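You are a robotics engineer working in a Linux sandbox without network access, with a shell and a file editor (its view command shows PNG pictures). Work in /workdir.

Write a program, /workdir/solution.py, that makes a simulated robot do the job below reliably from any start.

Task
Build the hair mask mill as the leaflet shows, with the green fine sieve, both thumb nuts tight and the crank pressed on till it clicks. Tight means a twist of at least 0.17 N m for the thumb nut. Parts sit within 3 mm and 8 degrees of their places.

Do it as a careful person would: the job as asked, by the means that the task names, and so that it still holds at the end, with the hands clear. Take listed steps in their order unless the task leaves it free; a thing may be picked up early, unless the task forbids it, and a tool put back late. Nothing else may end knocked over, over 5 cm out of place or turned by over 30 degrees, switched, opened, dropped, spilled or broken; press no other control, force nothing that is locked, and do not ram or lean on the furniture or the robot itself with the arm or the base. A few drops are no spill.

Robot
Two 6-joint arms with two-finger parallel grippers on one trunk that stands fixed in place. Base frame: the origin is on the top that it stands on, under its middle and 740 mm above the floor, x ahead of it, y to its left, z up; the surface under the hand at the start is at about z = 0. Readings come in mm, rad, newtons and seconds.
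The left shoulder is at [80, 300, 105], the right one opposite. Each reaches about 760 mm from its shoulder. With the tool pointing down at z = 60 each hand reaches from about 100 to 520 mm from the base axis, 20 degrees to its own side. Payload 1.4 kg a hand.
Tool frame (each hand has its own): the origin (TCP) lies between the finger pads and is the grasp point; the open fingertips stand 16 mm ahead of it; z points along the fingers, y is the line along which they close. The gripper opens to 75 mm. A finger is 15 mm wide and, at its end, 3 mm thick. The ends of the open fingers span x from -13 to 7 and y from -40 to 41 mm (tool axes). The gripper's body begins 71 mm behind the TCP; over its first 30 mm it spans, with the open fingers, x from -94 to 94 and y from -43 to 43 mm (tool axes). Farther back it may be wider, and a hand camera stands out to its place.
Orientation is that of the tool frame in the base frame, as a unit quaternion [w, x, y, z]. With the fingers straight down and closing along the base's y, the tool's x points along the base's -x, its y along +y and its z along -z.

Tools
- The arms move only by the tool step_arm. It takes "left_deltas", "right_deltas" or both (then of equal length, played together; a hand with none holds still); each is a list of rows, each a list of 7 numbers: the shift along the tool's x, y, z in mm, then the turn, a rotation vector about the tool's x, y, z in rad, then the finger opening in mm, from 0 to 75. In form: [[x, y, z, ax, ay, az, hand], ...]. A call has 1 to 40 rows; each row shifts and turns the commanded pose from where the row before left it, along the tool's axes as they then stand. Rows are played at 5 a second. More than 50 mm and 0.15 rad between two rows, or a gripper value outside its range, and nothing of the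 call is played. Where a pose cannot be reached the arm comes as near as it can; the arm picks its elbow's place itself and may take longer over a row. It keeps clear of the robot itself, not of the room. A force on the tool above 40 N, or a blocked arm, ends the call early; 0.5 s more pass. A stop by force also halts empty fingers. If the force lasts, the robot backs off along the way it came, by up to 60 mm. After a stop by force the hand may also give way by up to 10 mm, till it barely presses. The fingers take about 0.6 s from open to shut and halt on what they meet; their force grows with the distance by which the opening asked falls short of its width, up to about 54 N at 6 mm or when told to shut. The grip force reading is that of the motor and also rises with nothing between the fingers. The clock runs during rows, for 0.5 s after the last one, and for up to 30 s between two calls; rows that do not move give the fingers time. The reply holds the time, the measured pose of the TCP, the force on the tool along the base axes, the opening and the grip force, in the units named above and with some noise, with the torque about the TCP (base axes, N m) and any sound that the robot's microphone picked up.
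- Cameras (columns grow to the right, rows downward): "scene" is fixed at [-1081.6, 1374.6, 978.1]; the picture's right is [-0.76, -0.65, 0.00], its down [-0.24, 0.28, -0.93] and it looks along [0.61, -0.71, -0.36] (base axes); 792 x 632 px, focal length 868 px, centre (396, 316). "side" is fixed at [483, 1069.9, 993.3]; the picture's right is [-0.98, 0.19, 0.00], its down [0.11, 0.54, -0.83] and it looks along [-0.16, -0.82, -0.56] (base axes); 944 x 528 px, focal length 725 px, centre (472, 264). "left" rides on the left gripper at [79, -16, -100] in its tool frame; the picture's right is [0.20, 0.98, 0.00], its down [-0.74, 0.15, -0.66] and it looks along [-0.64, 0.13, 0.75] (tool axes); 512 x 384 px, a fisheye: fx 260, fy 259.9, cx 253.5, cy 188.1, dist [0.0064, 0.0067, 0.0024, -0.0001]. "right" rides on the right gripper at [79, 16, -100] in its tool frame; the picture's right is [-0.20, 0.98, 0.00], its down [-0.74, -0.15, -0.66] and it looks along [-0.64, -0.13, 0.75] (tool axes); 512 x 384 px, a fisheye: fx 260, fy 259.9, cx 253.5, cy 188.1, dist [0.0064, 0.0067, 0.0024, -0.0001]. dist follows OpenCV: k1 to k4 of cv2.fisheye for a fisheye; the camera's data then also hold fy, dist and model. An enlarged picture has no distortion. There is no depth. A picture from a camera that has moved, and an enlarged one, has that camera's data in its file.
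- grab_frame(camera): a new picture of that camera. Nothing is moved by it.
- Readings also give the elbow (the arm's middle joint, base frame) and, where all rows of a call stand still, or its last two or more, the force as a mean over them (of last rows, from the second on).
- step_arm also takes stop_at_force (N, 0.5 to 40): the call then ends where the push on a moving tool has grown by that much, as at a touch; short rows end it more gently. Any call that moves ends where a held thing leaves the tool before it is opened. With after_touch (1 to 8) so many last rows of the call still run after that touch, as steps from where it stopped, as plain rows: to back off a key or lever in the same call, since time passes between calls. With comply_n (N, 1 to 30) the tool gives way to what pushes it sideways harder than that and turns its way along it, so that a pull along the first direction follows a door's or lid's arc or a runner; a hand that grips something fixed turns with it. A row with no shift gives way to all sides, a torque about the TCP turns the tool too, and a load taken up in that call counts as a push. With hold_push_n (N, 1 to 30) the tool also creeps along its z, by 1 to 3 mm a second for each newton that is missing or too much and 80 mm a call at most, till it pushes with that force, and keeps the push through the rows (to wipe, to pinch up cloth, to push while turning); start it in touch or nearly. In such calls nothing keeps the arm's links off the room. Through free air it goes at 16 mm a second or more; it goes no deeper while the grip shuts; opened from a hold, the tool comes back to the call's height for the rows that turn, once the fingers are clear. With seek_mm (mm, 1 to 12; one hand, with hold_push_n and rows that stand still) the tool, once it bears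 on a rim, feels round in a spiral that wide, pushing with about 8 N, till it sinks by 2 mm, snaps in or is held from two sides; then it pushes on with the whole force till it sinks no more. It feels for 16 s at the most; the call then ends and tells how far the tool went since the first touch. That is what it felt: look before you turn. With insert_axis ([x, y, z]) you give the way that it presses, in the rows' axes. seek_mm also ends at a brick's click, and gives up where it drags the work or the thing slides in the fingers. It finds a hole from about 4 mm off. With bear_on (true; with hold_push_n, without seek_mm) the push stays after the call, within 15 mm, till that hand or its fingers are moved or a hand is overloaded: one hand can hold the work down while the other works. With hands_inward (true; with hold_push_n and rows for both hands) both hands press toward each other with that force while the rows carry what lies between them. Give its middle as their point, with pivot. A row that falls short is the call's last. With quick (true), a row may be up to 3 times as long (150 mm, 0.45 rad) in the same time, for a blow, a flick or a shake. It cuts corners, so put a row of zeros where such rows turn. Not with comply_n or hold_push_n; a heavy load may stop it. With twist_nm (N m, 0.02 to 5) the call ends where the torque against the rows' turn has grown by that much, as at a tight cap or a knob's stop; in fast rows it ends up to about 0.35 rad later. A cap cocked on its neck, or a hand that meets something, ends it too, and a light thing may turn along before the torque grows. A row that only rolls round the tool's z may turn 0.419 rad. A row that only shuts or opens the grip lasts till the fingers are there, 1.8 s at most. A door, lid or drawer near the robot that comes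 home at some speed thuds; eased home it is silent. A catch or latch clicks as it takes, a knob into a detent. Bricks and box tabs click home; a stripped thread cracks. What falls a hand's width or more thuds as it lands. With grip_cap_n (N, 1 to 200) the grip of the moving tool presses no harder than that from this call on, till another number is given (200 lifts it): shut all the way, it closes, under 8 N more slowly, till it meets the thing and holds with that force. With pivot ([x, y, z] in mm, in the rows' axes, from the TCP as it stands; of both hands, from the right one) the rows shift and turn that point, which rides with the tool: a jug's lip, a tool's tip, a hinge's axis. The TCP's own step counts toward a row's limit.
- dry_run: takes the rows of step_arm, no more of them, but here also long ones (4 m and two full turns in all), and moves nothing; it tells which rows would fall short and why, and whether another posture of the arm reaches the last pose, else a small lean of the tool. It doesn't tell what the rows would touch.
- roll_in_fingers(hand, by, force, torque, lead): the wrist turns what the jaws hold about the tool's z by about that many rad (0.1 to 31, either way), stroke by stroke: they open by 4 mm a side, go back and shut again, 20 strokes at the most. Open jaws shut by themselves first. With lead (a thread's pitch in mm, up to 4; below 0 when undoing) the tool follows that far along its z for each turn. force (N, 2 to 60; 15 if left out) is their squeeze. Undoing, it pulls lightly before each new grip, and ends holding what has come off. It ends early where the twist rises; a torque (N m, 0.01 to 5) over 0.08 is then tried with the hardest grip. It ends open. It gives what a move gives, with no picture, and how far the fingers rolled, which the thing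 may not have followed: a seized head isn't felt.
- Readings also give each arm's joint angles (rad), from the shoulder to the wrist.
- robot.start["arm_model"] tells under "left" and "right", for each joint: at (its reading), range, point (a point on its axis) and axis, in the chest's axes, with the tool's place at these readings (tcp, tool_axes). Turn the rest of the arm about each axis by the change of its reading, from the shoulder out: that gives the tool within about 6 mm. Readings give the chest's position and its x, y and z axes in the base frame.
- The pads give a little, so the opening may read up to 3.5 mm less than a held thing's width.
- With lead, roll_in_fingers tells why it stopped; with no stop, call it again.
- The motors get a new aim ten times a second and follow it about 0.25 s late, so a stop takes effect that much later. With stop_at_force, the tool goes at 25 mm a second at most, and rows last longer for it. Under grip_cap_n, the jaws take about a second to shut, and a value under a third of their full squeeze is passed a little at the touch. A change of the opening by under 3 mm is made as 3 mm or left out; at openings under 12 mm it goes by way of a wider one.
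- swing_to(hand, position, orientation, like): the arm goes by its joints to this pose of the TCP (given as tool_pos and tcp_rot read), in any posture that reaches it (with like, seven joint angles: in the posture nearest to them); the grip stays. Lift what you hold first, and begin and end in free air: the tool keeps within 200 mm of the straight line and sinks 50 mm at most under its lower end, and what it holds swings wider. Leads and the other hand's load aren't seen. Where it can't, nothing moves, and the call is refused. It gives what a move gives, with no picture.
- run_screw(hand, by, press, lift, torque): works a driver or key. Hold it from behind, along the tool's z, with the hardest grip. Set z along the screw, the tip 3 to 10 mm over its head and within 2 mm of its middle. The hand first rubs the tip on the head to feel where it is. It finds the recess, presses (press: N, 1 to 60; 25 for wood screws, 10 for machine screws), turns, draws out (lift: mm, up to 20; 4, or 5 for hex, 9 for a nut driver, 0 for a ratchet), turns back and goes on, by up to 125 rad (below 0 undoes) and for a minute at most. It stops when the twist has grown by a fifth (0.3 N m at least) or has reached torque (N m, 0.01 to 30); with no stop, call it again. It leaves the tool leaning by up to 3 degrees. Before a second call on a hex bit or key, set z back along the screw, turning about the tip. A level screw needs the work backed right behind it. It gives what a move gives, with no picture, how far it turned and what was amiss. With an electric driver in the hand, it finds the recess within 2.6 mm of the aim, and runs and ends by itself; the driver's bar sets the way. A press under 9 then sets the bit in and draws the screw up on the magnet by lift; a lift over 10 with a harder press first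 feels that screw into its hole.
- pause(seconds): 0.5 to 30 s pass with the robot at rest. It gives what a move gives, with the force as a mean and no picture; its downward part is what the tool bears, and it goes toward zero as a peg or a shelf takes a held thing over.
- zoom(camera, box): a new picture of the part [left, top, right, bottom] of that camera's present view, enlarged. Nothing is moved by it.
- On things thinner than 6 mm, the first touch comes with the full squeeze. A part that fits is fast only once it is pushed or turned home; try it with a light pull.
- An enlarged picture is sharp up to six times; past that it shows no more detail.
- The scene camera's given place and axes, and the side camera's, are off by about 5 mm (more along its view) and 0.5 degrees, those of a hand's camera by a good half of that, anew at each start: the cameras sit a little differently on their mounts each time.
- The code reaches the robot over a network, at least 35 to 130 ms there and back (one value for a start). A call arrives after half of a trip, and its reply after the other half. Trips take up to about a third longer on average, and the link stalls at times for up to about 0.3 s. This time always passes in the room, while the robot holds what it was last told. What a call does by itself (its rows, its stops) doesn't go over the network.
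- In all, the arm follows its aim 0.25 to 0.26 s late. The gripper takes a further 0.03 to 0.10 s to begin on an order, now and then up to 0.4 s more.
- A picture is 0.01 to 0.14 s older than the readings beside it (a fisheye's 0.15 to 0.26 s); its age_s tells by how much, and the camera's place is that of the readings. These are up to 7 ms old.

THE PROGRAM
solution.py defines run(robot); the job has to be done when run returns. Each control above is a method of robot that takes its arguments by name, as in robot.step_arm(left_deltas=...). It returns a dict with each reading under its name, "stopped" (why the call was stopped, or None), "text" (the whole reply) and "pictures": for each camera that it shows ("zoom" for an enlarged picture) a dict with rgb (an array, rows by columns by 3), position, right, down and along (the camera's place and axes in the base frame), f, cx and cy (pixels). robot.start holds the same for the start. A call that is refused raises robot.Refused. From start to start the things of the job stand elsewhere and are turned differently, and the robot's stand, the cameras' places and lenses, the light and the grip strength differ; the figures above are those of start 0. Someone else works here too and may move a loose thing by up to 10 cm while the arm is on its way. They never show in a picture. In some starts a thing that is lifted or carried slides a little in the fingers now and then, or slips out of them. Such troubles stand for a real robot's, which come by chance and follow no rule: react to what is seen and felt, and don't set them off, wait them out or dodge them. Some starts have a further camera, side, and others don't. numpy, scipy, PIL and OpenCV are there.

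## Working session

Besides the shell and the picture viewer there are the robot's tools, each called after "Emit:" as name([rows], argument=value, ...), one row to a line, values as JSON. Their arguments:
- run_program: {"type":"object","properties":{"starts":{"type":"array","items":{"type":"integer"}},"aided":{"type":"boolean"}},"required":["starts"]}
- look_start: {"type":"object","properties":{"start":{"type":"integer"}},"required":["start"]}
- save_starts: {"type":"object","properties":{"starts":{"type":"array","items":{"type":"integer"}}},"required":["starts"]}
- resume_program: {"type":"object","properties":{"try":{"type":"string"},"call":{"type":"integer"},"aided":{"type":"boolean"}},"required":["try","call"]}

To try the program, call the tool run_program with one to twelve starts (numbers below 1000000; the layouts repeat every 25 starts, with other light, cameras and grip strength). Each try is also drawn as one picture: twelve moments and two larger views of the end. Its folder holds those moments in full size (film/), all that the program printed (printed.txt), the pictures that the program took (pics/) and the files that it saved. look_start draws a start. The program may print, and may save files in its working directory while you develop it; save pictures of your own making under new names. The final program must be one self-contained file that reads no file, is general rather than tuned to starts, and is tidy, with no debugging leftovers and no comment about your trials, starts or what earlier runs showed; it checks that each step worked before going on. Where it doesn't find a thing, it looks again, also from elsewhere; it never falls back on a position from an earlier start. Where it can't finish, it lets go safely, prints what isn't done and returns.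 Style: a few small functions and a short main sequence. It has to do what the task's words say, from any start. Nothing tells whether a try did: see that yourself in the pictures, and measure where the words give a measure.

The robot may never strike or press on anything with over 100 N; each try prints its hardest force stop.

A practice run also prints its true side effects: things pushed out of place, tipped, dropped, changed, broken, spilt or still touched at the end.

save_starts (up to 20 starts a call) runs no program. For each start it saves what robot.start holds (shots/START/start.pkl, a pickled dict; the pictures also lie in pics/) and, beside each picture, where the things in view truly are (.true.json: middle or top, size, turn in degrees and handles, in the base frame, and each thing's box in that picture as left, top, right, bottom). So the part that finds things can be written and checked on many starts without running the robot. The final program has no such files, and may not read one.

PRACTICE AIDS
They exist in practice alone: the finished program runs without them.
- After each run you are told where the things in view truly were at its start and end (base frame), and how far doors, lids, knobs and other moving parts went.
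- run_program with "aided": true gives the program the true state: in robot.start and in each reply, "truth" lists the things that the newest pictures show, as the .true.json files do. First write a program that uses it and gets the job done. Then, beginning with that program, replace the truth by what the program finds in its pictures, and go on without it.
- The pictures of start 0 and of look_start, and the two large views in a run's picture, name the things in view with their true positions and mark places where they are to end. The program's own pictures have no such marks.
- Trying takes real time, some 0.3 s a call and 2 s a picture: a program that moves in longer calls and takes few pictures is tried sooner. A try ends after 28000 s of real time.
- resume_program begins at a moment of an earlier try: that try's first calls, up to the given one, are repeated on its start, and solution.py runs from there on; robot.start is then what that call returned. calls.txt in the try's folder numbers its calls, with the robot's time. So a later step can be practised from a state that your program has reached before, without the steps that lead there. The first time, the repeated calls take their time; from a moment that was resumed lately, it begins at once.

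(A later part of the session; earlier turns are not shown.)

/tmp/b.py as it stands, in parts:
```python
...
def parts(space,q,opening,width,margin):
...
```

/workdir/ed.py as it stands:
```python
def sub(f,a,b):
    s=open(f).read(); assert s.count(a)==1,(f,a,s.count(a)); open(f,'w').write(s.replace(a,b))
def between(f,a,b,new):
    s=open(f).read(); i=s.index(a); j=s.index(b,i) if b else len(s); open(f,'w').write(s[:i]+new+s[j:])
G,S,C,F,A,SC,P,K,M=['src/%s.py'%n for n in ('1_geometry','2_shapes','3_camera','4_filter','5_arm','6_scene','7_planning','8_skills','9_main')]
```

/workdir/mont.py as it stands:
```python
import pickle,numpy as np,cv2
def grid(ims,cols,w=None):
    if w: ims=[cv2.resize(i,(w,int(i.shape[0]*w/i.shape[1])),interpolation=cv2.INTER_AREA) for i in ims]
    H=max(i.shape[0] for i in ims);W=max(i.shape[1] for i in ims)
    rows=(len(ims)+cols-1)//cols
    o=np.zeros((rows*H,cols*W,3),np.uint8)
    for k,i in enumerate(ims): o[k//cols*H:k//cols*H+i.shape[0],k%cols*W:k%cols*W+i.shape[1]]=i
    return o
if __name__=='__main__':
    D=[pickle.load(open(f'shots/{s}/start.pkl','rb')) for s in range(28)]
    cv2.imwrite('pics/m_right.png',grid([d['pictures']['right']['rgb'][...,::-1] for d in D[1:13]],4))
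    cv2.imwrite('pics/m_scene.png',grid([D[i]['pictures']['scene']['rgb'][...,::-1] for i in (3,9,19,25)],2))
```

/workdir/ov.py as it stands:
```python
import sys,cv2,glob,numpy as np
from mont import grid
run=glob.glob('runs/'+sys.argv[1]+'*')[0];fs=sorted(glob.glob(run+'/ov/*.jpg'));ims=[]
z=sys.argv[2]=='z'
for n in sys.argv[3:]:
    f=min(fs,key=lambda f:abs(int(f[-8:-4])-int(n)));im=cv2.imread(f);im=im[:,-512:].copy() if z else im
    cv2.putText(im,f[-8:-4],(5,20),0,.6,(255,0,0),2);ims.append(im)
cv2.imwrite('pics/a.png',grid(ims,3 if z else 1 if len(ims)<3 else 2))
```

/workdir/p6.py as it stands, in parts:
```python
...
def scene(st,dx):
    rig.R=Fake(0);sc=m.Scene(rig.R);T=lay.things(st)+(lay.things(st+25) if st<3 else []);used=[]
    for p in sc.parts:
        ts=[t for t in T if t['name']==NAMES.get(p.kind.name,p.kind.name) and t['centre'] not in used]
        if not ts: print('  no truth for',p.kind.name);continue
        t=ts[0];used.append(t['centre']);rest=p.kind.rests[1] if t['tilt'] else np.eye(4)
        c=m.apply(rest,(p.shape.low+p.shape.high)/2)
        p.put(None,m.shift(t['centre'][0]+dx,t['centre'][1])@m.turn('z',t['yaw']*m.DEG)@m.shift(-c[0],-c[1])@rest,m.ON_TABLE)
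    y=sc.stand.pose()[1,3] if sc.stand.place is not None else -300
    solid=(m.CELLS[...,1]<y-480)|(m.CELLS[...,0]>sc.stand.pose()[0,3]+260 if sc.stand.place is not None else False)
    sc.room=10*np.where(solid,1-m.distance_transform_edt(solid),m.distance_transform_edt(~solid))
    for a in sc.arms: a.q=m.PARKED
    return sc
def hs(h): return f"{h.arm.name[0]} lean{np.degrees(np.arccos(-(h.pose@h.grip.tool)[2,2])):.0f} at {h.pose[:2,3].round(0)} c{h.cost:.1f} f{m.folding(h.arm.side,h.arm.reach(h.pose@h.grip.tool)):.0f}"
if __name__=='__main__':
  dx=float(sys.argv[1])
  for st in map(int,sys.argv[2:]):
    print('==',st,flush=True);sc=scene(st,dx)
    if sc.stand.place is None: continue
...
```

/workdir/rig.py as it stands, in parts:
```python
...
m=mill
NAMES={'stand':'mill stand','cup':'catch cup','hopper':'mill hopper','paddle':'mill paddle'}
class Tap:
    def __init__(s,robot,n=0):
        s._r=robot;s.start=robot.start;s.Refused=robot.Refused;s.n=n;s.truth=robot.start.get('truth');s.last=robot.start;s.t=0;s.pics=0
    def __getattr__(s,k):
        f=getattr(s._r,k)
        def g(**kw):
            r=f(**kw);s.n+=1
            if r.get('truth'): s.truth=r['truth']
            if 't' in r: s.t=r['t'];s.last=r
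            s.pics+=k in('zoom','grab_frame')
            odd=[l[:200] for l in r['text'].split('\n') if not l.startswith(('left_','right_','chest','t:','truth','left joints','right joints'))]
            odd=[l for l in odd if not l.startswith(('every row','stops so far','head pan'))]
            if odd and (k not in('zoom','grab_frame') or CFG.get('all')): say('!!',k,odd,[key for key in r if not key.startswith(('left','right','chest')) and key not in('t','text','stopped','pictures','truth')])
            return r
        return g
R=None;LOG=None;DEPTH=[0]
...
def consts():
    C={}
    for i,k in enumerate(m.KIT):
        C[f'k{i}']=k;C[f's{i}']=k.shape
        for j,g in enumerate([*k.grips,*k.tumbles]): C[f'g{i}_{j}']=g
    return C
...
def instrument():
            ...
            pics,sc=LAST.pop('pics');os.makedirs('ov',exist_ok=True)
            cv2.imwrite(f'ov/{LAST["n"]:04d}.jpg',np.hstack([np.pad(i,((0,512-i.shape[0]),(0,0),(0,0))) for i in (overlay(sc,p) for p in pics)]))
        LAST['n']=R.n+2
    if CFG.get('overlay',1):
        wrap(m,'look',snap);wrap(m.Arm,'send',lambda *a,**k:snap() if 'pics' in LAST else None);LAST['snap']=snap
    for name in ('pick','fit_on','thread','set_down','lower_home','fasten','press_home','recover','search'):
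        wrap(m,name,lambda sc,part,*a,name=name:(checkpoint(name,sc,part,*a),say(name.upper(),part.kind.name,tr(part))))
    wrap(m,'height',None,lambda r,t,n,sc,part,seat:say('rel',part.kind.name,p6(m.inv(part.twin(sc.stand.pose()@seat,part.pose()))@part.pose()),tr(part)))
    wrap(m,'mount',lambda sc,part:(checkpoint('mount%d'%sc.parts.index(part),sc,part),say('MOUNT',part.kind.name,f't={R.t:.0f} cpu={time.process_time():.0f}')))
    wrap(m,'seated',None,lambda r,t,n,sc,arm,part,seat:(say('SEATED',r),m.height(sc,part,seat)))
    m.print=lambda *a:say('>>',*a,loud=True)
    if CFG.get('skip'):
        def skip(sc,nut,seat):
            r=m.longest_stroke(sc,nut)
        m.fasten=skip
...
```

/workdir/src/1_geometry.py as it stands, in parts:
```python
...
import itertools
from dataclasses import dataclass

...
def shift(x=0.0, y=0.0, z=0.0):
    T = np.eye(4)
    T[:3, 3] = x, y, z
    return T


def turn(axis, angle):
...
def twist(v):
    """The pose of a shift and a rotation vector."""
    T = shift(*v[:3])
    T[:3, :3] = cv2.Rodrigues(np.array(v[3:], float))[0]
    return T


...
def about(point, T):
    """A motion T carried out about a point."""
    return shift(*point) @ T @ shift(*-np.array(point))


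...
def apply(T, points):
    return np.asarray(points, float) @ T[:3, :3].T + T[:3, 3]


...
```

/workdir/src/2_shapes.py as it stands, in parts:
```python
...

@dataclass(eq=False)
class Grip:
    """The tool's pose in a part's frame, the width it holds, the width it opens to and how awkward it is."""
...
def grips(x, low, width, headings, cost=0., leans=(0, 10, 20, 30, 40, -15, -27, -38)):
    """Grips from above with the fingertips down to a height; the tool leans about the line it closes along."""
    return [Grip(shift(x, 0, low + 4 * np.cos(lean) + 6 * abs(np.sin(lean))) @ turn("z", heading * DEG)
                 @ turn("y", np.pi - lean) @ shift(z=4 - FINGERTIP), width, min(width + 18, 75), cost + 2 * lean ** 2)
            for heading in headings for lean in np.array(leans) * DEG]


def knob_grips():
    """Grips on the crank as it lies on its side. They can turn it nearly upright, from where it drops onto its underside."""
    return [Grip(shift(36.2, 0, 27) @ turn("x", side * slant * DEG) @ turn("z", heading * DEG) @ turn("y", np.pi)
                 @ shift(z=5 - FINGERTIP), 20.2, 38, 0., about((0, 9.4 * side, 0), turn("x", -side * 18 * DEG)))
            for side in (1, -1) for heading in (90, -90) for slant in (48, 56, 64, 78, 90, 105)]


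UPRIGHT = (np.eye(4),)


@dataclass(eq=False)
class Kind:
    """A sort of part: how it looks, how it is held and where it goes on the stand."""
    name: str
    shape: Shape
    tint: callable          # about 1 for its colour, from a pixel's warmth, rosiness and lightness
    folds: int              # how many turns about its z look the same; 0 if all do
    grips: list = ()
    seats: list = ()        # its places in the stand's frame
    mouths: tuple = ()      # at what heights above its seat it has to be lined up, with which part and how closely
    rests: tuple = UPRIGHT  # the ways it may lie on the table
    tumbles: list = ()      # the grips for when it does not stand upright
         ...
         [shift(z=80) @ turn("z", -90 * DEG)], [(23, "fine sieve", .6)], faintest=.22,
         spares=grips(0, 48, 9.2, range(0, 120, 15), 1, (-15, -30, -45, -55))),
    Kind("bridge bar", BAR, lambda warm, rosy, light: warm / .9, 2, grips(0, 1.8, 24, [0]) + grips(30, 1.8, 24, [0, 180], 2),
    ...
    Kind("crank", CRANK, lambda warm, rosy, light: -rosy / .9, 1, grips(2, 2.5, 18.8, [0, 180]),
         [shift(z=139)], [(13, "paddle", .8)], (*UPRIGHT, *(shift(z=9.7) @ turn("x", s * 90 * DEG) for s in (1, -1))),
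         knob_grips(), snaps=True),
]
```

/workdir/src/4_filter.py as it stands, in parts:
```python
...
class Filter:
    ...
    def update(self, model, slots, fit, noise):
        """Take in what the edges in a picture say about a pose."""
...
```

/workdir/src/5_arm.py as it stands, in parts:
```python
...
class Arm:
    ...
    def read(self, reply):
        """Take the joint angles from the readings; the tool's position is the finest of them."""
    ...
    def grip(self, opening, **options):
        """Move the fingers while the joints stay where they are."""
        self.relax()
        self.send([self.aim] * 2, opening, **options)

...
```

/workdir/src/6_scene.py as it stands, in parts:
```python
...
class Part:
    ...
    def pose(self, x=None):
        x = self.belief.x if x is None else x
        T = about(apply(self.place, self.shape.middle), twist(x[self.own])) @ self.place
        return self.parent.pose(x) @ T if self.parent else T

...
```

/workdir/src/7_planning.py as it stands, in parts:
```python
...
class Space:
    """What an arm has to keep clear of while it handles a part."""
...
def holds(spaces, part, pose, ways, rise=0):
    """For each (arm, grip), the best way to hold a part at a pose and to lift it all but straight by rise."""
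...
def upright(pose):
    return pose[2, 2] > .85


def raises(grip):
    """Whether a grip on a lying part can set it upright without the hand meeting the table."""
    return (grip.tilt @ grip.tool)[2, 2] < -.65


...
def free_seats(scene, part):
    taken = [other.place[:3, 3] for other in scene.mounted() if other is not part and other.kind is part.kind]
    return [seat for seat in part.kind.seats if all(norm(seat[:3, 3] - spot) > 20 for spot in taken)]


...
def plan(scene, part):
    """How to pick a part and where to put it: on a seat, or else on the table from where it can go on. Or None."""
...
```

```bash
cd /workdir; cat > /tmp/e.py <<'EOF'
from ed import *
sub('p6.py',''';used=[]
''',''';used=[]
    for n,d in (('brush back',(40,-414)),('coarse sieve',(65,150)),('red comb row',(-80,-399))):
        T+=[dict(name='mill stand',centre=[t['centre'][0]+d[0],t['centre'][1]+d[1],70],yaw=-90,tilt=0) for t in T if t['name']==n]
''')
sub('p6.py',"print('==',st,flush=True);sc=scene(st,dx)","sc=scene(st,dx);print('==',st,sc.stand.pose()[:2,3].round(),flush=True)")
EOF
./r /tmp/e.py; (./r p6.py -12 $(seq 0 24) > a.txt 2>&1 &) ; ./r p6.py 12 $(seq 0 24) > b.txt 2>&1; sleep 15; echo MINUS; cat a.txt; echo PLUS;  grep -v "^== " -B1 b.txt | grep -v "^--" | grep -v "no truth"
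```

```text
MINUS
== 0 [ 319. -202.]
== 1 [319.  -2.]
== 2 [319.  -2.]
== 3 [ 319. -302.]
== 4 [319.  -2.]
  no truth for thumb nut
== 5 [269.  48.]
== 6 [319.  -2.]
== 7 [319.  -2.]
== 8 [319.  -2.]
== 9 [219. -52.]
  no truth for spacer ring
== 10 [319.  -2.]
== 11 [ 319. -102.]
== 12 [269.  48.]
== 13 [269.  48.]
== 14 [ 319. -202.]
  paddle       r lean15 at [  55. -422.] c1.9 f7 -> r lean15 at [ 319. -202.] c4.4 f149 1.1s
== 15 [319.  48.]
== 16 [319. -52.]
  stroke left 126.0
== 17 [ 319. -102.]
== 18 [ 319. -102.]
== 19 [ 319. -102.]
  NONE crank [484.87 -19.1    9.7 ]
== 20 [ 319. -102.]
  paddle       r lean0 at [  80. -441.] c6.4 f10 -> r lean0 at [ 319. -102.] c1.3 f180 1.1s
== 21 [ 319. -202.]
== 22 [ 219. -102.]
== 23 [319.  48.]
== 24 [269.  48.]
  paddle       r lean10 at [ 135. -336.] c11.6 f-10 -> r lean10 at [269.  48.] c0.8 f145 1.3s
PLUS
== 4 [343.  -2.]
== 9 [243. -52.]
== 12 [293.  48.]
  bridge bar   l lean20 at [237. 230.] c3.6 f11 -> l lean20 at [293.  48.] c2.5 f168 0.2s
== 15 [343.  48.]
  stroke right 98.0
== 16 [343. -52.]
  stroke left 98.0
== 19 [ 343. -102.]
  NONE crank [508.87 -19.1    9.7 ]
== 23 [343.  48.]
  stroke right 98.0
```

```bash
cd /workdir; cat > p7.py <<'EOF'
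# crank alone on the table, built mill, random places
from p6 import *
def trial(sc,part,tag):
    out=[];tot=0
    for k in range(5):
        r=m.plan(sc,part)
        if not r: out.append('NONE');tot=99;break
        a,b=r;out.append(hs(a)+' -> '+hs(b));tot=max(tot,a.cost,b.cost)
        if b.seat is not None: break
        part.put(None,b.pose@m.inv(b.grip.tilt) if b.grip.tilt is not None and m.upright(b.pose) else b.pose,m.ON_TABLE)
    else: tot=98
    if tot>4.5: print(tag,' | '.join(out),flush=True)
    return tot
if __name__=='__main__':
  dx=float(sys.argv[1])
  for st in range(25):
    sc=scene(st,dx);crank=sc.parts[-1];T0=crank.pose();c=m.apply(T0,(crank.shape.low+crank.shape.high)/2)
    for part in sc.parts[1:-1]: part.put(sc.stand,m.free_seats(sc,part)[0],m.ON_TABLE)
    for flip in (0,1):
        T=T0 if not flip else m.shift(*c)@m.twist([0,0,0,*T0[:3,0]*np.pi])@m.shift(*-c)@T0
        crank.put(None,T,m.ON_TABLE);trial(sc,crank,f'{st} {flip} {c.round()}')
EOF
(./r p7.py -12 > a.txt 2>&1 &) ; ./r p7.py 12 > b.txt 2>&1; sleep 8; cat a.txt; echo; cat b.txt; grep -h "find crank" runs/0*/log.txt | head -12
```

```text
2 1 [180.   5.  10.] l lean26 at [174.  31.] c5.1 f102 -> l lean46 at [202.  50.] c0.0 f26 | r lean20 at [202.  51.] c0.3 f30 -> r lean20 at [319.  -2.] c1.3 f173
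  no truth for thumb nut
5 1 [420. 287.  10.] l lean15 at [394. 291.] c8.7 f216 -> l lean15 at [416. 232.] c0.2 f198 | l lean34 at [416. 232.] c0.1 f159 -> l lean38 at [385. 241.] c0.0 f135 | l lean20 at [385. 241.] c0.5 f194 -> l lean20 at [269.  48.] c1.7 f149
7 1 [437. -78.  10.] r lean0 at [418. -60.] c9.8 f180 -> r lean0 at [439. -69.] c0.7 f207 | l lean34 at [439. -69.] c0.0 f212 -> l lean38 at [475.  -8.] c0.6 f212 | l lean20 at [474.  -8.] c0.3 f209 -> l lean20 at [319.  -2.] c1.7 f173
  no truth for spacer ring
10 1 [465.  86.  10.] l lean0 at [489.  75.] c11.2 f206 -> l lean0 at [424.  83.] c0.1 f213 | l lean42 at [424.  83.] c0.7 f226 -> l lean30 at [428. 156.] c0.2 f221 | l lean20 at [428. 156.] c0.2 f181 -> l lean20 at [319.  -2.] c1.7 f173
11 1 [533.  79.  10.] NONE
19 0 [472. -42.  10.] NONE

2 1 [204.   5.  10.] l lean26 at [198.  31.] c7.7 f124 -> l lean46 at [202.  50.] c0.0 f26 | r lean20 at [202.  51.] c0.3 f30 -> r lean20 at [343.  -2.] c1.7 f177
  no truth for thumb nut
5 1 [444. 287.  10.] l lean15 at [418. 291.] c6.1 f216 -> l lean15 at [416. 267.] c0.2 f191 | l lean26 at [416. 267.] c0.1 f179 -> l lean46 at [370. 272.] c0.1 f166 | l lean20 at [369. 272.] c0.3 f158 -> l lean20 at [293.  48.] c1.7 f160
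7 1 [461. -78.  10.] r lean0 at [442. -60.] c8.0 f158 -> r lean0 at [ 474. -104.] c0.4 f205 | r lean26 at [ 474. -104.] c2.4 f199 -> r lean46 at [ 455. -109.] c0.0 f193 | r lean20 at [ 455. -109.] c0.4 f216 -> r lean20 at [343.  -2.] c1.7 f177
  no truth for spacer ring
10 1 [489.  86.  10.] l lean0 at [513.  75.] c8.7 f186 -> l lean0 at [521. 127.] c0.9 f209 | r lean42 at [521. 127.] c0.1 f212 -> r lean30 at [506.  62.] c1.2 f208 | r lean30 at [506.  62.] c0.6 f205 -> r lean30 at [343.  -2.] c1.9 f200
11 1 [557.  79.  10.] NONE
19 0 [496. -42.  10.] NONE
19 1 [496. -42.  10.] NONE
  38 find crank True [452. -93.  10.] true [459.0, -69.0, 10.0] y109.0 t90 4.1s
  38 find crank True [90. 25. 10.] true [105.0, 43.0, 10.0] y103.0 t90 2.3s
  38 find crank True [453. -93.  10.] true [459.0, -69.0, 10.0] y109.0 t90 3.5s
  38 find crank True [90. 25. 10.] true [105.0, 43.0, 10.0] y103.0 t90 2.6s
 573   find crank True [89. 25. 10.] true [105.0, 43.0, 10.0] y103.0 t90 0.4s
 593   find crank True [141. 102.  -0.] true [142.0, 78.0, 19.0] y-86.0 t0 0.5s
  38 find crank True [ 466. -156.   10.] true [431.0, -156.0, 10.0] y-138.0 t90 3.4s
 347   find crank True [ 466. -155.   10.] true [431.0, -156.0, 10.0] y-138.0 t90 0.5s
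 366   find crank True [ 344. -122.   -0.] true [318.0, -114.0, 19.0] y153.0 t0 0.8s
  38 find crank True [440. 310.  10.] true [432.0, 287.0, 10.0] y-54.0 t90 3.1s
 468   find crank True [439. 310.  10.] true [432.0, 287.0, 10.0] y-54.0 t90 0.9s
 488   find crank True [320. 211.   0.] true [337.0, 213.0, 19.0] y3.0 t0 0.5s
```

```bash
cd /workdir; cat > /tmp/e.py <<'EOF'
from ed import *
between(S,'def knob_grips():','@dataclass(eq=False)\nclass Kind','''UPRIGHT = (np.eye(4),)
ON_SIDE = tuple(shift(z=9.7) @ turn("x", side * 90 * DEG) for side in (1, -1))


def side_grips():
    """Grips on the crank as it lies on its side. Those on its knob can turn it nearly upright, from where it drops."""
    knob = [Grip(shift(36.2, 0, 27) @ turn("x", side * slant * DEG) @ turn("z", heading * DEG) @ turn("y", np.pi)
                 @ shift(z=5 - FINGERTIP), 20.2, 38, 0., about((0, 9.4 * side, 0), turn("x", -side * 18 * DEG)))
            for side in (1, -1) for heading in (90, -90) for slant in (48, 56, 64, 78, 90, 105)]
    return knob + [replace(grip, tool=shift(z=6.9) @ inv(rest) @ grip.tool) for rest in ON_SIDE
                   for grip in grips(2, 4, 13.8, [0, 180], leans=(0, 15, 28, 40))]


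''')
sub(G,'from dataclasses import dataclass','from dataclasses import dataclass, replace')
sub(S,'''(*UPRIGHT, *(shift(z=9.7) @ turn("x", s * 90 * DEG) for s in (1, -1))),
         knob_grips(), snaps=True),''','''UPRIGHT + ON_SIDE, side_grips(), snaps=True),''')
sub(P,'return (grip.tilt @ grip.tool)[2, 2] < -.65','return grip.tilt is not None and (grip.tilt @ grip.tool)[2, 2] < -.65')
sub('rig.py','[*k.grips,*k.tumbles]','[*k.grips,*k.tumbles,*k.spares]')
sub('p7.py','for flip in (0,1):','for flip in (0,):')
EOF
./r /tmp/e.py; (./r p7.py -12 > a.txt 2>&1 &) ; ./r p7.py 12 > b.txt 2>&1; sleep 4; cat a.txt; echo; cat b.txt; cat > /tmp/t.py <<'EOF'
from p6 import *
import itertools
sc=scene(24,-12);part=sc.parts[4]
sp={a:m.Space(sc,a,part) for a in sc.arms}
H=m.holds(sp,part,part.pose(),list(itertools.product(sc.arms,part.kind.grips+part.kind.spares)))
for h in sorted(H.values(),key=lambda h:h.cost)[:10]: print(hs(h),h.grip.width)
EOF
cp /tmp/t.py t6.py; ./r t6.py
```

```text
  no truth for thumb nut
  no truth for spacer ring

  no truth for thumb nut
  no truth for spacer ring
r lean45 at [ 135. -336.] c8.2 f6 9.2
r lean10 at [ 135. -336.] c11.6 f-10 16
r lean38 at [ 135. -336.] c11.6 f-8 16
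r lean55 at [ 135. -336.] c11.8 f12 9.2
r lean45 at [ 135. -336.] c12.0 f2 9.2
r lean45 at [ 135. -336.] c12.4 f-1 9.2
r lean38 at [ 135. -336.] c12.4 f-3 16
r lean38 at [ 135. -336.] c12.7 f-10 16
r lean30 at [ 135. -336.] c12.8 f-9 9.2
r lean30 at [ 135. -336.] c12.9 f-10 9.2
```

```bash
cd /workdir; cat > /tmp/e.py <<'EOF'
from ed import *
sub(S,'grips(0, 48, 9.2, range(0, 120, 15), 1, (-15, -30, -45, -55))','grips(0, 54, 9.2, range(0, 120, 15), 0, (-15, -30, -42, -54))')
sub('rig.py',"f't={R.t:.0f} cpu={time.process_time():.0f}')))","f't={R.t:.0f} cpu={time.process_time():.0f}',SEEN.get('mill paddle'),SEEN.get('mill stand'))))")
sub('rig.py',"            if r.get('truth'): s.truth=r['truth']","            if r.get('truth'): s.truth=r['truth'];SEEN.update({t['name']:(t['centre'],t['yaw']) for t in s.truth})")
sub('rig.py',"class Tap:","SEEN={}\nclass Tap:")
EOF
./r /tmp/e.py; ./r t6.py; echo '{"skip":1,"keep":0}' > cfg.json
```

```text
r lean54 at [ 135. -336.] c10.7 f11 9.2
r lean42 at [ 135. -336.] c11.2 f1 9.2
r lean42 at [ 135. -336.] c11.4 f-2 9.2
r lean30 at [ 135. -336.] c11.6 f-8 9.2
r lean30 at [ 135. -336.] c11.6 f-8 9.2
r lean10 at [ 135. -336.] c11.6 f-10 16
r lean38 at [ 135. -336.] c11.6 f-8 16
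r lean30 at [ 135. -336.] c12.1 f-4 9.2
r lean30 at [ 135. -336.] c12.3 f-5 9.2
r lean38 at [ 135. -336.] c12.4 f-3 16
```

Emit:
run_program(starts=[124,119,121,115], aided=true)

```text
start 124: the program ran to its end; ended at 561 s after 436 calls; force stops 0; side effects: none; picture: runs/030_start124/film.png
truly, at the start (base frame, mm): catch cup middle [358.0, -92.0, 29.0], turned -77.0 degrees; mill hopper middle [324.0, -252.0, 23.0], turned -26.0 degrees; fine sieve middle [80.0, -166.0, 13.0], turned 63.0 degrees; mill paddle middle [149.0, -333.0, 36.0], turned 57.0 degrees; bridge bar middle [399.0, 53.0, 5.0], turned 118.0 degrees; spacer ring middle [111.0, -45.0, 5.0], turned 27.0 degrees; thumb nut middle [262.0, 225.0, 7.0], turned 78.0 degrees; thumb nut middle [154.0, -9.0, 7.0], turned -107.0 degrees; crank middle [121.0, 108.0, 10.0], turned 108.0 degrees; thumb screw middle [346.0, 348.0, 16.0], turned -90.0 degrees; yellow comb row middle [361.0, 411.0, 21.0], turned -90.0 degrees; red comb row middle [361.0, 447.0, 21.0], turned -90.0 degrees; blue comb row middle [361.0, 483.0, 21.0], turned -90.0 degrees; green comb row middle [361.0, 519.0, 21.0], turned -90.0 degrees; brush back middle [241.0, 462.0, 16.0], turned -90.0 degrees; leaflet middle [583.0, 518.0, 133.0], turned -90.0 degrees
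truly, at the end (base frame, mm): catch cup middle [280.0, 47.0, 43.0], turned -78.0 degrees; mill hopper middle [281.0, 48.0, 97.0], turned 90.0 degrees; fine sieve middle [280.0, 47.0, 90.0], turned 162.0 degrees; mill paddle middle [277.0, 48.0, 116.0], turned -94.0 degrees; bridge bar middle [280.0, 47.0, 125.0], turned 90.0 degrees; spacer ring middle [279.0, 47.0, 135.0], turned 104.0 degrees; thumb nut middle [281.0, -12.0, 143.0], turned 67.0 degrees; thumb nut middle [281.0, 108.0, 143.0], turned -31.0 degrees; crank middle [280.0, 30.0, 159.0], turned -91.0 degrees; thumb screw middle [346.0, 348.0, 16.0], turned -90.0 degrees; yellow comb row middle [361.0, 411.0, 21.0], turned -90.0 degrees; brush back middle [241.0, 462.0, 16.0], turned -90.0 degrees; red comb row middle [361.0, 447.0, 21.0], turned -90.0 degrees; coarse sieve middle [216.0, -102.0, 13.0], turned -90.0 degrees; blue comb row middle [361.0, 483.0, 21.0], turned -90.0 degrees; mill stand middle [281.0, 48.0, 70.0], turned -90.0 degrees
 436 >> The mill is built.
 436 calls 436 pics 182 t 561 wall 889 cpu 93

start 119: the program ran to its end; ended at 619 s after 460 calls; force stops 0; side effects: none; picture: runs/030_start119/film.png
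truly, at the start (base frame, mm): catch cup middle [340.0, -308.0, 29.0], turned 7.0 degrees; mill hopper middle [387.0, -456.0, 23.0], turned -25.0 degrees; fine sieve middle [199.0, -444.0, 13.0], turned -18.0 degrees; mill paddle middle [460.0, -232.0, 36.0], turned -100.0 degrees; bridge bar middle [238.0, -111.0, 5.0], turned 98.0 degrees; spacer ring middle [371.0, -237.0, 5.0], turned 78.0 degrees; thumb nut middle [242.0, 143.0, 7.0], turned -70.0 degrees; thumb nut middle [344.0, 114.0, 7.0], turned 57.0 degrees; crank middle [484.0, -42.0, 10.0], turned -73.0 degrees; red comb row middle [411.0, 297.0, 21.0], turned -90.0 degrees; yellow comb row middle [411.0, 261.0, 21.0], turned -90.0 degrees; blue comb row middle [411.0, 333.0, 21.0], turned -90.0 degrees; green comb row middle [411.0, 369.0, 21.0], turned -90.0 degrees; thumb screw middle [396.0, 198.0, 16.0], turned -90.0 degrees; brush back middle [291.0, 312.0, 16.0], turned -90.0 degrees; coarse sieve middle [266.0, -252.0, 13.0], turned -90.0 degrees
truly, at the end (base frame, mm): catch cup middle [330.0, -103.0, 43.0], turned 90.0 degrees; mill hopper middle [331.0, -103.0, 97.0], turned 90.0 degrees; fine sieve middle [331.0, -102.0, 90.0], turned 79.0 degrees; mill paddle middle [328.0, -102.0, 116.0], turned -93.0 degrees; bridge bar middle [331.0, -102.0, 125.0], turned -90.0 degrees; spacer ring middle [332.0, -102.0, 135.0], turned 93.0 degrees; thumb nut middle [331.0, -162.0, 143.0], turned -134.0 degrees; thumb nut middle [331.0, -42.0, 143.0], turned 6.0 degrees; crank middle [332.0, -120.0, 159.0], turned -91.0 degrees; brush back middle [291.0, 312.0, 16.0], turned -90.0 degrees; coarse sieve middle [266.0, -252.0, 13.0], turned -90.0 degrees; red comb row middle [411.0, 297.0, 21.0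], turned -90.0 degrees; thumb screw middle [396.0, 198.0, 16.0], turned -90.0 degrees; blue comb row middle [411.0, 333.0, 21.0], turned -90.0 degrees; yellow comb row middle [411.0, 261.0, 21.0], turned -90.0 degrees; green comb row middle [411.0, 369.0, 21.0], turned -90.0 degrees
 460 >> The mill is built.
 460 calls 460 pics 186 t 619 wall 943 cpu 93

start 121: the program ran to its end; ended at 557 s after 418 calls; force stops 0; side effects: none; picture: runs/030_start121/film.png
truly, at the start (base frame, mm): catch cup middle [173.0, -539.0, 29.0], turned 103.0 degrees; mill hopper middle [351.0, -458.0, 23.0], turned -9.0 degrees; fine sieve middle [403.0, -610.0, 13.0], turned -122.0 degrees; mill paddle middle [296.0, -623.0, 36.0], turned -9.0 degrees; bridge bar middle [425.0, -238.0, 5.0], turned 92.0 degrees; spacer ring middle [473.0, -494.0, 5.0], turned -126.0 degrees; thumb nut middle [275.0, -48.0, 7.0], turned 178.0 degrees; thumb nut middle [541.0, -118.0, 7.0], turned 37.0 degrees; crank middle [217.0, -139.0, 10.0], turned -105.0 degrees; green comb row middle [411.0, 269.0, 21.0], turned -90.0 degrees; blue comb row middle [411.0, 233.0, 21.0], turned -90.0 degrees; red comb row middle [411.0, 197.0, 21.0], turned -90.0 degrees; brush frame middle [423.0, 403.0, 4.0], turned 2.0 degrees; brush back middle [291.0, 212.0, 16.0], turned -90.0 degrees; yellow comb row middle [411.0, 161.0, 21.0], turned -90.0 degrees; brush cushion middle [283.0, 403.0, 6.0], turned -5.0 degrees
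truly, at the end (base frame, mm): catch cup middle [330.0, -202.0, 43.0], turned -136.0 degrees; mill hopper middle [330.0, -203.0, 97.0], turned -90.0 degrees; fine sieve middle [331.0, -203.0, 90.0], turned -18.0 degrees; mill paddle middle [333.0, -207.0, 116.0], turned 29.0 degrees; bridge bar middle [332.0, -203.0, 125.0], turned -90.0 degrees; spacer ring middle [332.0, -203.0, 135.0], turned -108.0 degrees; thumb nut middle [331.0, -262.0, 143.0], turned 154.0 degrees; thumb nut middle [331.0, -142.0, 143.0], turned -178.0 degrees; crank middle [331.0, -221.0, 159.0], turned -90.0 degrees; coarse sieve middle [266.0, -352.0, 13.0], turned -90.0 degrees; brush back middle [291.0, 212.0, 16.0], turned -90.0 degrees; mill stand middle [331.0, -202.0, 70.0], turned -90.0 degrees; brush cushion middle [283.0, 403.0, 6.0], turned -5.0 degrees; green comb row middle [411.0, 269.0, 21.0], turned -90.0 degrees; blue comb row middle [411.0, 233.0, 21.0], turned -90.0 degrees; red comb row middle [411.0, 197.0, 21.0], turned -90.0 degrees
 418 >> The mill is built.
 418 calls 418 pics 180 t 557 wall 886 cpu 97

start 115: the program ran to its end; ended at 763 s after 590 calls; force stops 0; side effects: none; picture: runs/030_start115/film.png
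truly, at the start (base frame, mm): catch cup middle [435.0, 270.0, 29.0], turned -167.0 degrees; mill hopper middle [264.0, -242.0, 23.0], turned 1.0 degrees; fine sieve middle [129.0, -112.0, 13.0], turned 79.0 degrees; mill paddle middle [456.0, -244.0, 36.0], turned 146.0 degrees; bridge bar middle [200.0, 196.0, 5.0], turned 3.0 degrees; spacer ring middle [485.0, -107.0, 5.0], turned -95.0 degrees; thumb nut middle [426.0, 137.0, 7.0], turned 154.0 degrees; crank middle [427.0, -10.0, 10.0], turned -51.0 degrees; thumb screw middle [396.0, 348.0, 16.0], turned -90.0 degrees; yellow comb row middle [411.0, 411.0, 21.0], turned -90.0 degrees; red comb row middle [411.0, 447.0, 21.0], turned -90.0 degrees; blue comb row middle [411.0, 483.0, 21.0], turned -90.0 degrees; brush back middle [291.0, 462.0, 16.0], turned -90.0 degrees; green comb row middle [411.0, 519.0, 21.0], turned -90.0 degrees; coarse sieve middle [266.0, -102.0, 13.0], turned -90.0 degrees; mill stand middle [331.0, 48.0, 70.0], turned -90.0 degrees
truly, at the end (base frame, mm): catch cup middle [331.0, 48.0, 43.0], turned 130.0 degrees; mill hopper middle [330.0, 49.0, 97.0], turned 90.0 degrees; fine sieve middle [331.0, 50.0, 90.0], turned 147.0 degrees; mill paddle middle [328.0, 50.0, 116.0], turned -92.0 degrees; bridge bar middle [331.0, 49.0, 125.0], turned 90.0 degrees; spacer ring middle [331.0, 49.0, 135.0], turned -98.0 degrees; thumb nut middle [331.0, 108.0, 143.0], turned 138.0 degrees; thumb nut middle [331.0, -12.0, 143.0], turned -179.0 degrees; crank middle [332.0, 32.0, 159.0], turned -89.0 degrees; thumb screw middle [396.0, 348.0, 16.0], turned -90.0 degrees; brush back middle [291.0, 462.0, 16.0], turned -90.0 degrees; yellow comb row middle [411.0, 411.0, 21.0], turned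 -90.0 degrees; red comb row middle [411.0, 447.0, 21.0], turned -90.0 degrees; blue comb row middle [411.0, 483.0, 21.0], turned -90.0 degrees; coarse sieve middle [266.0, -102.0, 13.0], turned -90.0 degrees; mill stand middle [331.0, 48.0, 70.0], turned -90.0 degrees
 289  >> Trying again: the bridge bar does not go on.
 590 >> The mill is built.
 590 calls 590 pics 226 t 763 wall 1225 cpu 111
```

```bash
cd /workdir; cat > sm.py <<'EOF'
import sys,glob,re
for d in sorted(sum((glob.glob('runs/'+a+'*') for a in sys.argv[1:]),[])):
    L=open(d+'/log.txt').read().split('\n');M=[(int(l.split()[0]),l) for l in L if ' MOUNT ' in l];last=int([l for l in L if l.strip()][-1].split()[0])
    print('==',d,' '.join(f"{l.split('MOUNT ')[1].split(' t=')[0].split()[-1]}:{b-a}" for (a,l),b in zip(M,[n for n,_ in M[1:]]+[last])),'| plans',sum(' plan ' in l for l in L),'setdowns',sum('SET_DOWN' in l for l in L))
    for l in L:
        if ('>>' in l and 'is built' not in l) or ('!!' in l and 'dry_run' not in l and 'snap' not in l and 'torque grew' not in l) or 'END' in l or 'SEATED False' in l: print('   ',l[:230])
EOF
./r sm.py 030; awk '$1>=195 && $1<=380' runs/030_start115/log.txt | grep -E "plan|rel|settle|THREAD|PICK|SET|TROUBLE|obs bridge" | cut -c1-190
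```

```text
== runs/030_start115 cup:30 hopper:65 sieve:37 paddle:42 bar:149 nut:43 nut:66 ring:50 crank:70 | plans 11 setdowns 2
     289  >> Trying again: the bridge bar does not go on.
== runs/030_start119 cup:32 hopper:47 sieve:38 paddle:36 bar:47 nut:43 nut:38 ring:37 crank:104 | plans 11 setdowns 2
== runs/030_start121 cup:34 hopper:36 sieve:35 paddle:46 bar:46 nut:38 nut:43 ring:39 crank:63 | plans 10 setdowns 1
== runs/030_start124 cup:32 hopper:42 sieve:34 paddle:60 bar:47 nut:35 nut:38 ring:36 crank:74 | plans 11 setdowns 2
 198    settle 1.55 -> 0.39 in 3
 201    settle 1.08 -> 0.48 in 1
 203    rel paddle [ 1.3 -1.7 27.3 -0.5 -0.7 -1.1] true [326.0, 54.0, 143.0] y-93.0 t1
 206    rel paddle [ 0.3 -0.3 11.5  1.7 -1.9 -1.1] true [328.0, 53.0, 127.0] y-93.0 t4
 206   rel paddle [ 0.3 -0.3 11.5  1.7 -1.9 -1.1] true [328.0, 53.0, 127.0] y-93.0 t4
 206   rel paddle [ 0.3 -0.3 11.5  1.7 -1.9 -1.1] true [328.0, 53.0, 127.0] y-93.0 t4
 207   rel paddle [ 0.2  0.3  2.   0.4 -0.4 -0.4] true [327.0, 52.0, 117.0] y-93.0 t3
 207   rel paddle [ 0.2  0.3  2.   0.4 -0.4 -0.4] true [327.0, 52.0, 117.0] y-93.0 t3
 212   rel paddle [0.6 0.3 0.  0.  0.1 2. ] true [326.0, 51.0, 116.0] y-92.0 t0
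 212  plan bridge bar left z[ 0.34  0.02 -0.94] y[-0.07  1.    0.  ] at [190. 197.   0.] c0.3 -> left z[ 0.01 -0.34 -0.94] y[1.   0.01 0.  ] at [323.  48. 120.] c0.3 0.3s
 216  PICK bridge bar true [200.0, 196.0, 5.0] y3.0 t0
 220   obs bridge bar True [0.7] 592 move [-0.1  1.  -0.8] [ 0.1 -0.1 -0.1] 0.1s
 223   obs bridge bar True [0.69] 588 move [-0.   0.  -0.1] [ 0.1 -0.  -0. ] 0.1s
 226   settle 1.79 -> 0.96 in 2
 231   obs bridge bar True [0.76] 412 move [-0.3  1.2  1. ] [ 0.3 -0.2 -0.1] 0.1s
 235   obs bridge bar True [0.76] 414 move [-0.   0.  -0.1] [0.1 0.  0. ] 0.1s
 236   THREAD bridge bar true [332.0, 47.0, 160.0] y-89.0 t0
 238    obs bridge bar True [0.75] 414 move [-0.   0.  -0.1] [0.1 0.  0. ] 0.1s
 245    settle 1.77 -> 0.41 in 6
 247    obs bridge bar True [0.75] 414 move [-0.  0. -0.] [0. 0. 0.] 0.1s
 247    rel bridge bar [-0.8 -1.5 35.4  0.2 -0.4  0.3] true [328.0, 48.0, 161.0] y-90.0 t1
 251    obs bridge bar True [0.76] 414 move [-0.  0. -0.] [0. 0. 0.] 0.1s
 251    rel bridge bar [-0.3 -0.6 31.7 -0.3 -0.1  0.4] true [329.0, 47.0, 157.0] y-90.0 t0
 254    obs bridge bar True [0.76] 414 move [ 0. -0. -0.] [0. 0. 0.] 0.1s
 254    rel bridge bar [-0.7 -1.  35.4  0.2 -0.4  0.3] true [329.0, 48.0, 160.0] y-90.0 t1
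 258    obs bridge bar True [0.76] 414 move [-0.  0. -0.] [ 0. -0.  0.] 0.1s
 258    rel bridge bar [-0.   0.  31.6 -0.3 -0.1  0.4] true [330.0, 47.0, 157.0] y-90.0 t0
 261    obs bridge bar True [0.76] 414 move [ 0. -0. -0.] [0. 0. 0.] 0.1s
 264    settle 1.46 -> 0.77 in 3
 266    obs bridge bar True [0.75] 412 move [-0.  0. -0.] [0. 0. 0.] 0.1s
 266    rel bridge bar [ 0.1 -0.8 37.3  0.4 -0.9  0.1] true [329.0, 47.0, 163.0] y-90.0 t1
 270    obs bridge bar True [0.76] 412 move [-0.  0. -0.] [ 0. -0.  0.] 0.1s
 270    rel bridge bar [ 0.9  0.1 31.6 -0.3 -0.4  0.1] true [330.0, 46.0, 157.0] y-90.0 t1
 273    obs bridge bar True [0.74] 412 move [-0. -0. -0.] [0. 0. 0.] 0.1s
 275    settle 1.60 -> 0.49 in 2
 277    obs bridge bar True [0.75] 412 move [ 0.  0. -0.] [-0. -0.  0.] 0.1s
 277    rel bridge bar [-0.2 -1.4 35.   0.2 -0.6 -0.1] true [328.0, 48.0, 161.0] y-90.0 t1
 281    obs bridge bar True [0.75] 412 move [-0. -0. -0.] [-0.  0.  0.] 0.1s
 281    rel bridge bar [ 0.5 -0.3 31.4 -0.3 -0.3 -0. ] true [330.0, 47.0, 157.0] y-90.0 t1
 284    obs bridge bar True [0.74] 412 move [ 0. -0.  0.] [ 0.  0. -0.] 0.1s
 284    rel bridge bar [-0.  -0.6 35.7  0.3 -0.6 -0. ] true [329.0, 47.0, 161.0] y-90.0 t1
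 288    obs bridge bar True [0.75] 412 move [-0.  0. -0.] [0. 0. 0.] 0.1s
 288    rel bridge bar [ 0.9  0.4 31.3 -0.2 -0.3 -0. ] true [330.0, 46.0, 157.0] y-90.0 t1
 289   TROUBLE in thread the bridge bar does not go on
 290   SET_DOWN bridge bar true [329.0, 48.0, 208.0] y-90.0 t1
 294    obs bridge bar True [0.74] 412 move [ 0.  -0.   0.1] [ 0.  -0.1 -0. ] 0.1s
 298  plan bridge bar right z[ 0.34  0.02 -0.94] y[-0.07  1.    0.  ] at [193. 195.   0.] c3.2 -> right z[-0.    0.34 -0.94] y[-1.   -0.02 -0.  ] at [321.  50. 120.] c2.3 0.4s
 302  PICK bridge bar true [204.0, 193.0, 5.0] y3.0 t0
 306   obs bridge bar True [0.73] 596 move [-2.1  1.3 -0.4] [-0.  -0.2 -0.4] 0.1s
 309   obs bridge bar True [0.74] 588 move [-0.2  0.6  0.3] [-0.1 -0.1 -0. ] 0.1s
 310   settle 1.36 -> 1.36 in 0
 315   obs bridge bar True [0.76] 410 move [-0.3 -0.  -1.9] [-0.2 -0.1  0.1] 0.1s
 319   obs bridge bar True [0.7, 0.72] 428 move [ 0.   0.1 -0.1] [-0.1  0.  -0. ] 0.4s
 320   THREAD bridge bar true [330.0, 51.0, 165.0] y90.0 t1
 322    obs bridge bar True [0.69] 408 move [ 0.  0. -0.] [-0.2 -0.  -0. ] 0.1s
 325    settle 1.98 -> 0.34 in 3
 327    obs bridge bar True [0.71] 408 move [ 0.  0. -0.] [-0.1  0.  -0. ] 0.1s
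 334    settle 1.36 -> 0.73 in 7
 336    obs bridge bar True [0.7] 408 move [0. 0. 0.] [-0.1 -0.  -0. ] 0.1s
 336    rel bridge bar [ 0.3  0.4 35.1 -0.5  0.1 -0.2] true [330.0, 49.0, 161.0] y90.0 t0
 339    obs bridge bar True [0.74] 408 move [-0. -0. -0.] [-0.  0. -0.] 0.1s
 339    rel bridge bar [ 1.3 -0.3 26.2  0.2  1.1 -0.2] true [331.0, 50.0, 152.0] y90.0 t1
 340   THREAD bridge bar true [331.0, 50.0, 145.0] y90.0 t1
 342    obs bridge bar True [0.75] 404 move [ 0.  0. -0.] [-0.1 -0.4 -0. ] 0.1s
 346    settle 2.57 -> 0.49 in 4
 348    obs bridge bar True [0.74] 410 move [ 0. -0.  0.] [-0.1 -0.1 -0. ] 0.1s
 350    settle 1.52 -> 0.59 in 2
 352    obs bridge bar True [0.73] 412 move [ 0.  0. -0.] [-0.  0. -0.] 0.1s
 352    rel bridge bar [ 0.5  0.9 24.3  0.1 -0.4 -0.2] true [329.0, 49.0, 150.0] y90.0 t1
 355    obs bridge bar True [0.75] 398 move [ 0.   0.  -0.1] [-0.1 -0.  -0. ] 0.1s
 355    rel bridge bar [ 0.9  0.2 14.8  0.7  0.7 -0.3] true [330.0, 49.0, 140.0] y90.0 t1
 355   rel bridge bar [ 0.9  0.2 14.8  0.7  0.7 -0.3] true [330.0, 49.0, 140.0] y90.0 t1
 355   rel bridge bar [ 0.9  0.2 14.8  0.7  0.7 -0.3] true [330.0, 49.0, 140.0] y90.0 t1
 356   rel bridge bar [ 1.3  0.3  1.1 -0.  -0.2 -0.2] true [330.0, 49.0, 125.0] y90.0 t1
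 356   rel bridge bar [ 1.3  0.3  1.1 -0.  -0.2 -0.2] true [330.0, 49.0, 125.0] y90.0 t1
 361    obs bridge bar True [0.76] 529 move [ 0.5  1.1 -0.1] [-1.   0.1 -0.4] 0.1s
 361   rel bridge bar [ 0.7  0.2  0.4 -0.9  0.2 -0.3] true [330.0, 49.0, 125.0] y90.0 t0
 361  plan thumb nut left z[ 0.09 -0.15 -0.98] y[0.87 0.5  0.  ] at [222. -36.  -0.] c0.1 -> left z[ 0.18  0.   -0.98] y[-0.02  1.    0.  ] at [320. 109. 130.] c0.9 1.1s
 365  PICK thumb nut true [230.0, -36.0, 7.0] y79.0 t0
 380   settle 1.64 -> 1.25 in 7
```

```bash
cd /workdir; awk '$1>=160 && $1<=290' runs/030_start115/log.txt | grep -E "obs paddle|sieve" | cut -c1-150 | head -60; ./r ov.py 030_start115 z 170 212 235 247 251 266
```

```text
 161    obs fine sieve True [0.71] 364 move [ 0.  0. -0.] [0. 0. 0.] 0.1s
 161    rel fine sieve [-0.2  1.1 14.7  0.3  0.6  0. ] true [331.0, 50.0, 105.0] y145.0 t1
 164    obs fine sieve True [0.69] 206 move [ 0. -0.  0.] [-0.1 -0.1 -0. ] 0.1s
 164    rel fine sieve [-0.7  1.4  2.5  1.1  2.2  0. ] true [331.0, 50.0, 93.0] y146.0 t3
 164  LOWER_HOME fine sieve true [331.0, 50.0, 93.0] y146.0 t3
 164   rel fine sieve [-0.7  1.4  2.5  1.1  2.2  0. ] true [331.0, 50.0, 93.0] y146.0 t3
 164   rel fine sieve [-0.7  1.4  2.5  1.1  2.2  0. ] true [331.0, 50.0, 93.0] y146.0 t3
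 165   rel fine sieve [-0.5  1.3  0.5  0.1  0.1  0. ] true [330.0, 50.0, 90.0] y146.0 t0
 165   rel fine sieve [-0.5  1.3  0.5  0.1  0.1  0. ] true [330.0, 50.0, 90.0] y146.0 t0
 170    obs fine sieve True [0.67] 328 move [ 0.8 -0.8 -0.4] [ 0.1  0.  -0. ] 0.1s
 170   rel fine sieve [-0.6  0.9 -0.2  0.1  0.   0. ] true [330.0, 50.0, 90.0] y146.0 t0
 178   obs paddle True [0.49] 436 move [ 1.2  0.  -1.3] [-0.1  0.  -0.3] 0.1s
 181   obs paddle True [0.51] 420 move [ 0.6 -0.7 -1.3] [0.1 0.  0.1] 0.1s
 187   obs paddle True [0.52] 380 move [ 0.   0.5 -0.6] [-0.9  0.1 -0.2] 0.1s
 191   obs paddle True [0.39, 0.58] 372 move [-0.1 -2.   0.3] [-2.9 -0.6  2.4] 0.3s
 191   obs fine sieve True [0.7] 316 move [0.6 0.4 0.7] [0.2 0.1 0. ] 0.1s
 194    obs paddle True [0.46, 0.47] 370 move [-0.1 -0.  -0.2] [ 0.   0.1 -0.1] 0.4s
 194    obs fine sieve True [0.59] 156 move [0.  0.  0.1] [0.  0.1 0.1] 0.1s
 200    obs paddle True [0.5] 372 move [-0.  -0.  -0.2] [-0. -0. -0.] 0.1s
 200    obs fine sieve True [0.63] 186 move [-0.1 -0.3  0.1] [-0.   0.  -0.1] 0.1s
 203    obs paddle True [0.5] 372 move [-0.  -0.  -0.1] [-0. -0.  0.] 0.1s
 203    obs fine sieve True [0.64] 190 move [-0.1 -0.2  0. ] [ 0.   0.  -0.1] 0.1s
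 206    obs paddle True [0.45] 326 move [-0.  -0.  -0.1] [0.3 0.1 0. ] 0.1s
 206    obs fine sieve True [0.57] 98 move [-0.   0.2  0. ] [ 0.  0. -0.] 0.1s
 212    obs paddle True [0.39, 0.44] 390 move [ 0.7 -0.1 -0.5] [0.  0.2 2. ] 0.4s
 235   obs fine sieve False [0.17] 82 move [0. 0. 0.] [0. 0. 0.] 0.1s
 235   obs paddle False [0.07] 114 move [0. 0. 0.] [0. 0. 0.] 0.1s
 238    obs fine sieve True [0.35] 70 move [ 0.1 -0.3 -0.1] [ 0.1  0.  -0. ] 0.1s
 238    obs paddle False [0.11] 108 move [0. 0. 0.] [0. 0. 0.] 0.1s
 247    obs fine sieve False [0.23] 66 move [0. 0. 0.] [0. 0. 0.] 0.1s
 247    obs paddle False [0.17] 78 move [0. 0. 0.] [0. 0. 0.] 0.1s
 251    obs fine sieve False [0.27] 66 move [0. 0. 0.] [0. 0. 0.] 0.1s
 251    obs paddle False [0.17] 80 move [0. 0. 0.] [0. 0. 0.] 0.1s
 254    obs fine sieve False [0.32] 68 move [0. 0. 0.] [0. 0. 0.] 0.1s
 254    obs paddle False [0.2] 88 move [0. 0. 0.] [0. 0. 0.] 0.1s
 258    obs fine sieve False [0.28] 66 move [0. 0. 0.] [0. 0. 0.] 0.1s
 258    obs paddle False [0.2] 92 move [0. 0. 0.] [0. 0. 0.] 0.1s
 261    obs fine sieve False [0.31] 66 move [0. 0. 0.] [0. 0. 0.] 0.1s
 261    obs paddle False [0.21] 92 move [0. 0. 0.] [0. 0. 0.] 0.1s
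 266    obs fine sieve True [0.34] 68 move [ 0.1 -0.3 -0. ] [0.1 0.  0. ] 0.1s
 266    obs paddle False [0.18] 90 move [0. 0. 0.] [0. 0. 0.] 0.1s
 270    obs fine sieve True [0.39] 64 move [ 0.1 -0.2 -0.1] [0.1 0.  0. ] 0.1s
 270    obs paddle False [0.19] 92 move [0. 0. 0.] [0. 0. 0.] 0.1s
 273    obs fine sieve True [0.45] 64 move [ 0.1 -0.2 -0. ] [0. 0. 0.] 0.1s
 273    obs paddle False [0.18] 92 move [0. 0. 0.] [0. 0. 0.] 0.1s
 277    obs fine sieve True [0.4] 64 move [ 0.1 -0.2 -0. ] [0. 0. 0.] 0.1s
 277    obs paddle False [0.16] 76 move [0. 0. 0.] [0. 0. 0.] 0.1s
 281    obs fine sieve True [0.42] 58 move [ 0.1 -0.2  0. ] [0. 0. 0.] 0.1s
 281    obs paddle False [0.17] 82 move [0. 0. 0.] [0. 0. 0.] 0.1s
 284    obs fine sieve True [0.45] 60 move [ 0.  -0.1  0. ] [0. 0. 0.] 0.1s
 284    obs paddle False [0.22] 90 move [0. 0. 0.] [0. 0. 0.] 0.1s
 288    obs fine sieve True [0.47] 58 move [ 0.1 -0.1  0. ] [0. 0. 0.] 0.1s
 288    obs paddle False [0.23] 94 move [0. 0. 0.] [0. 0. 0.] 0.1s
```

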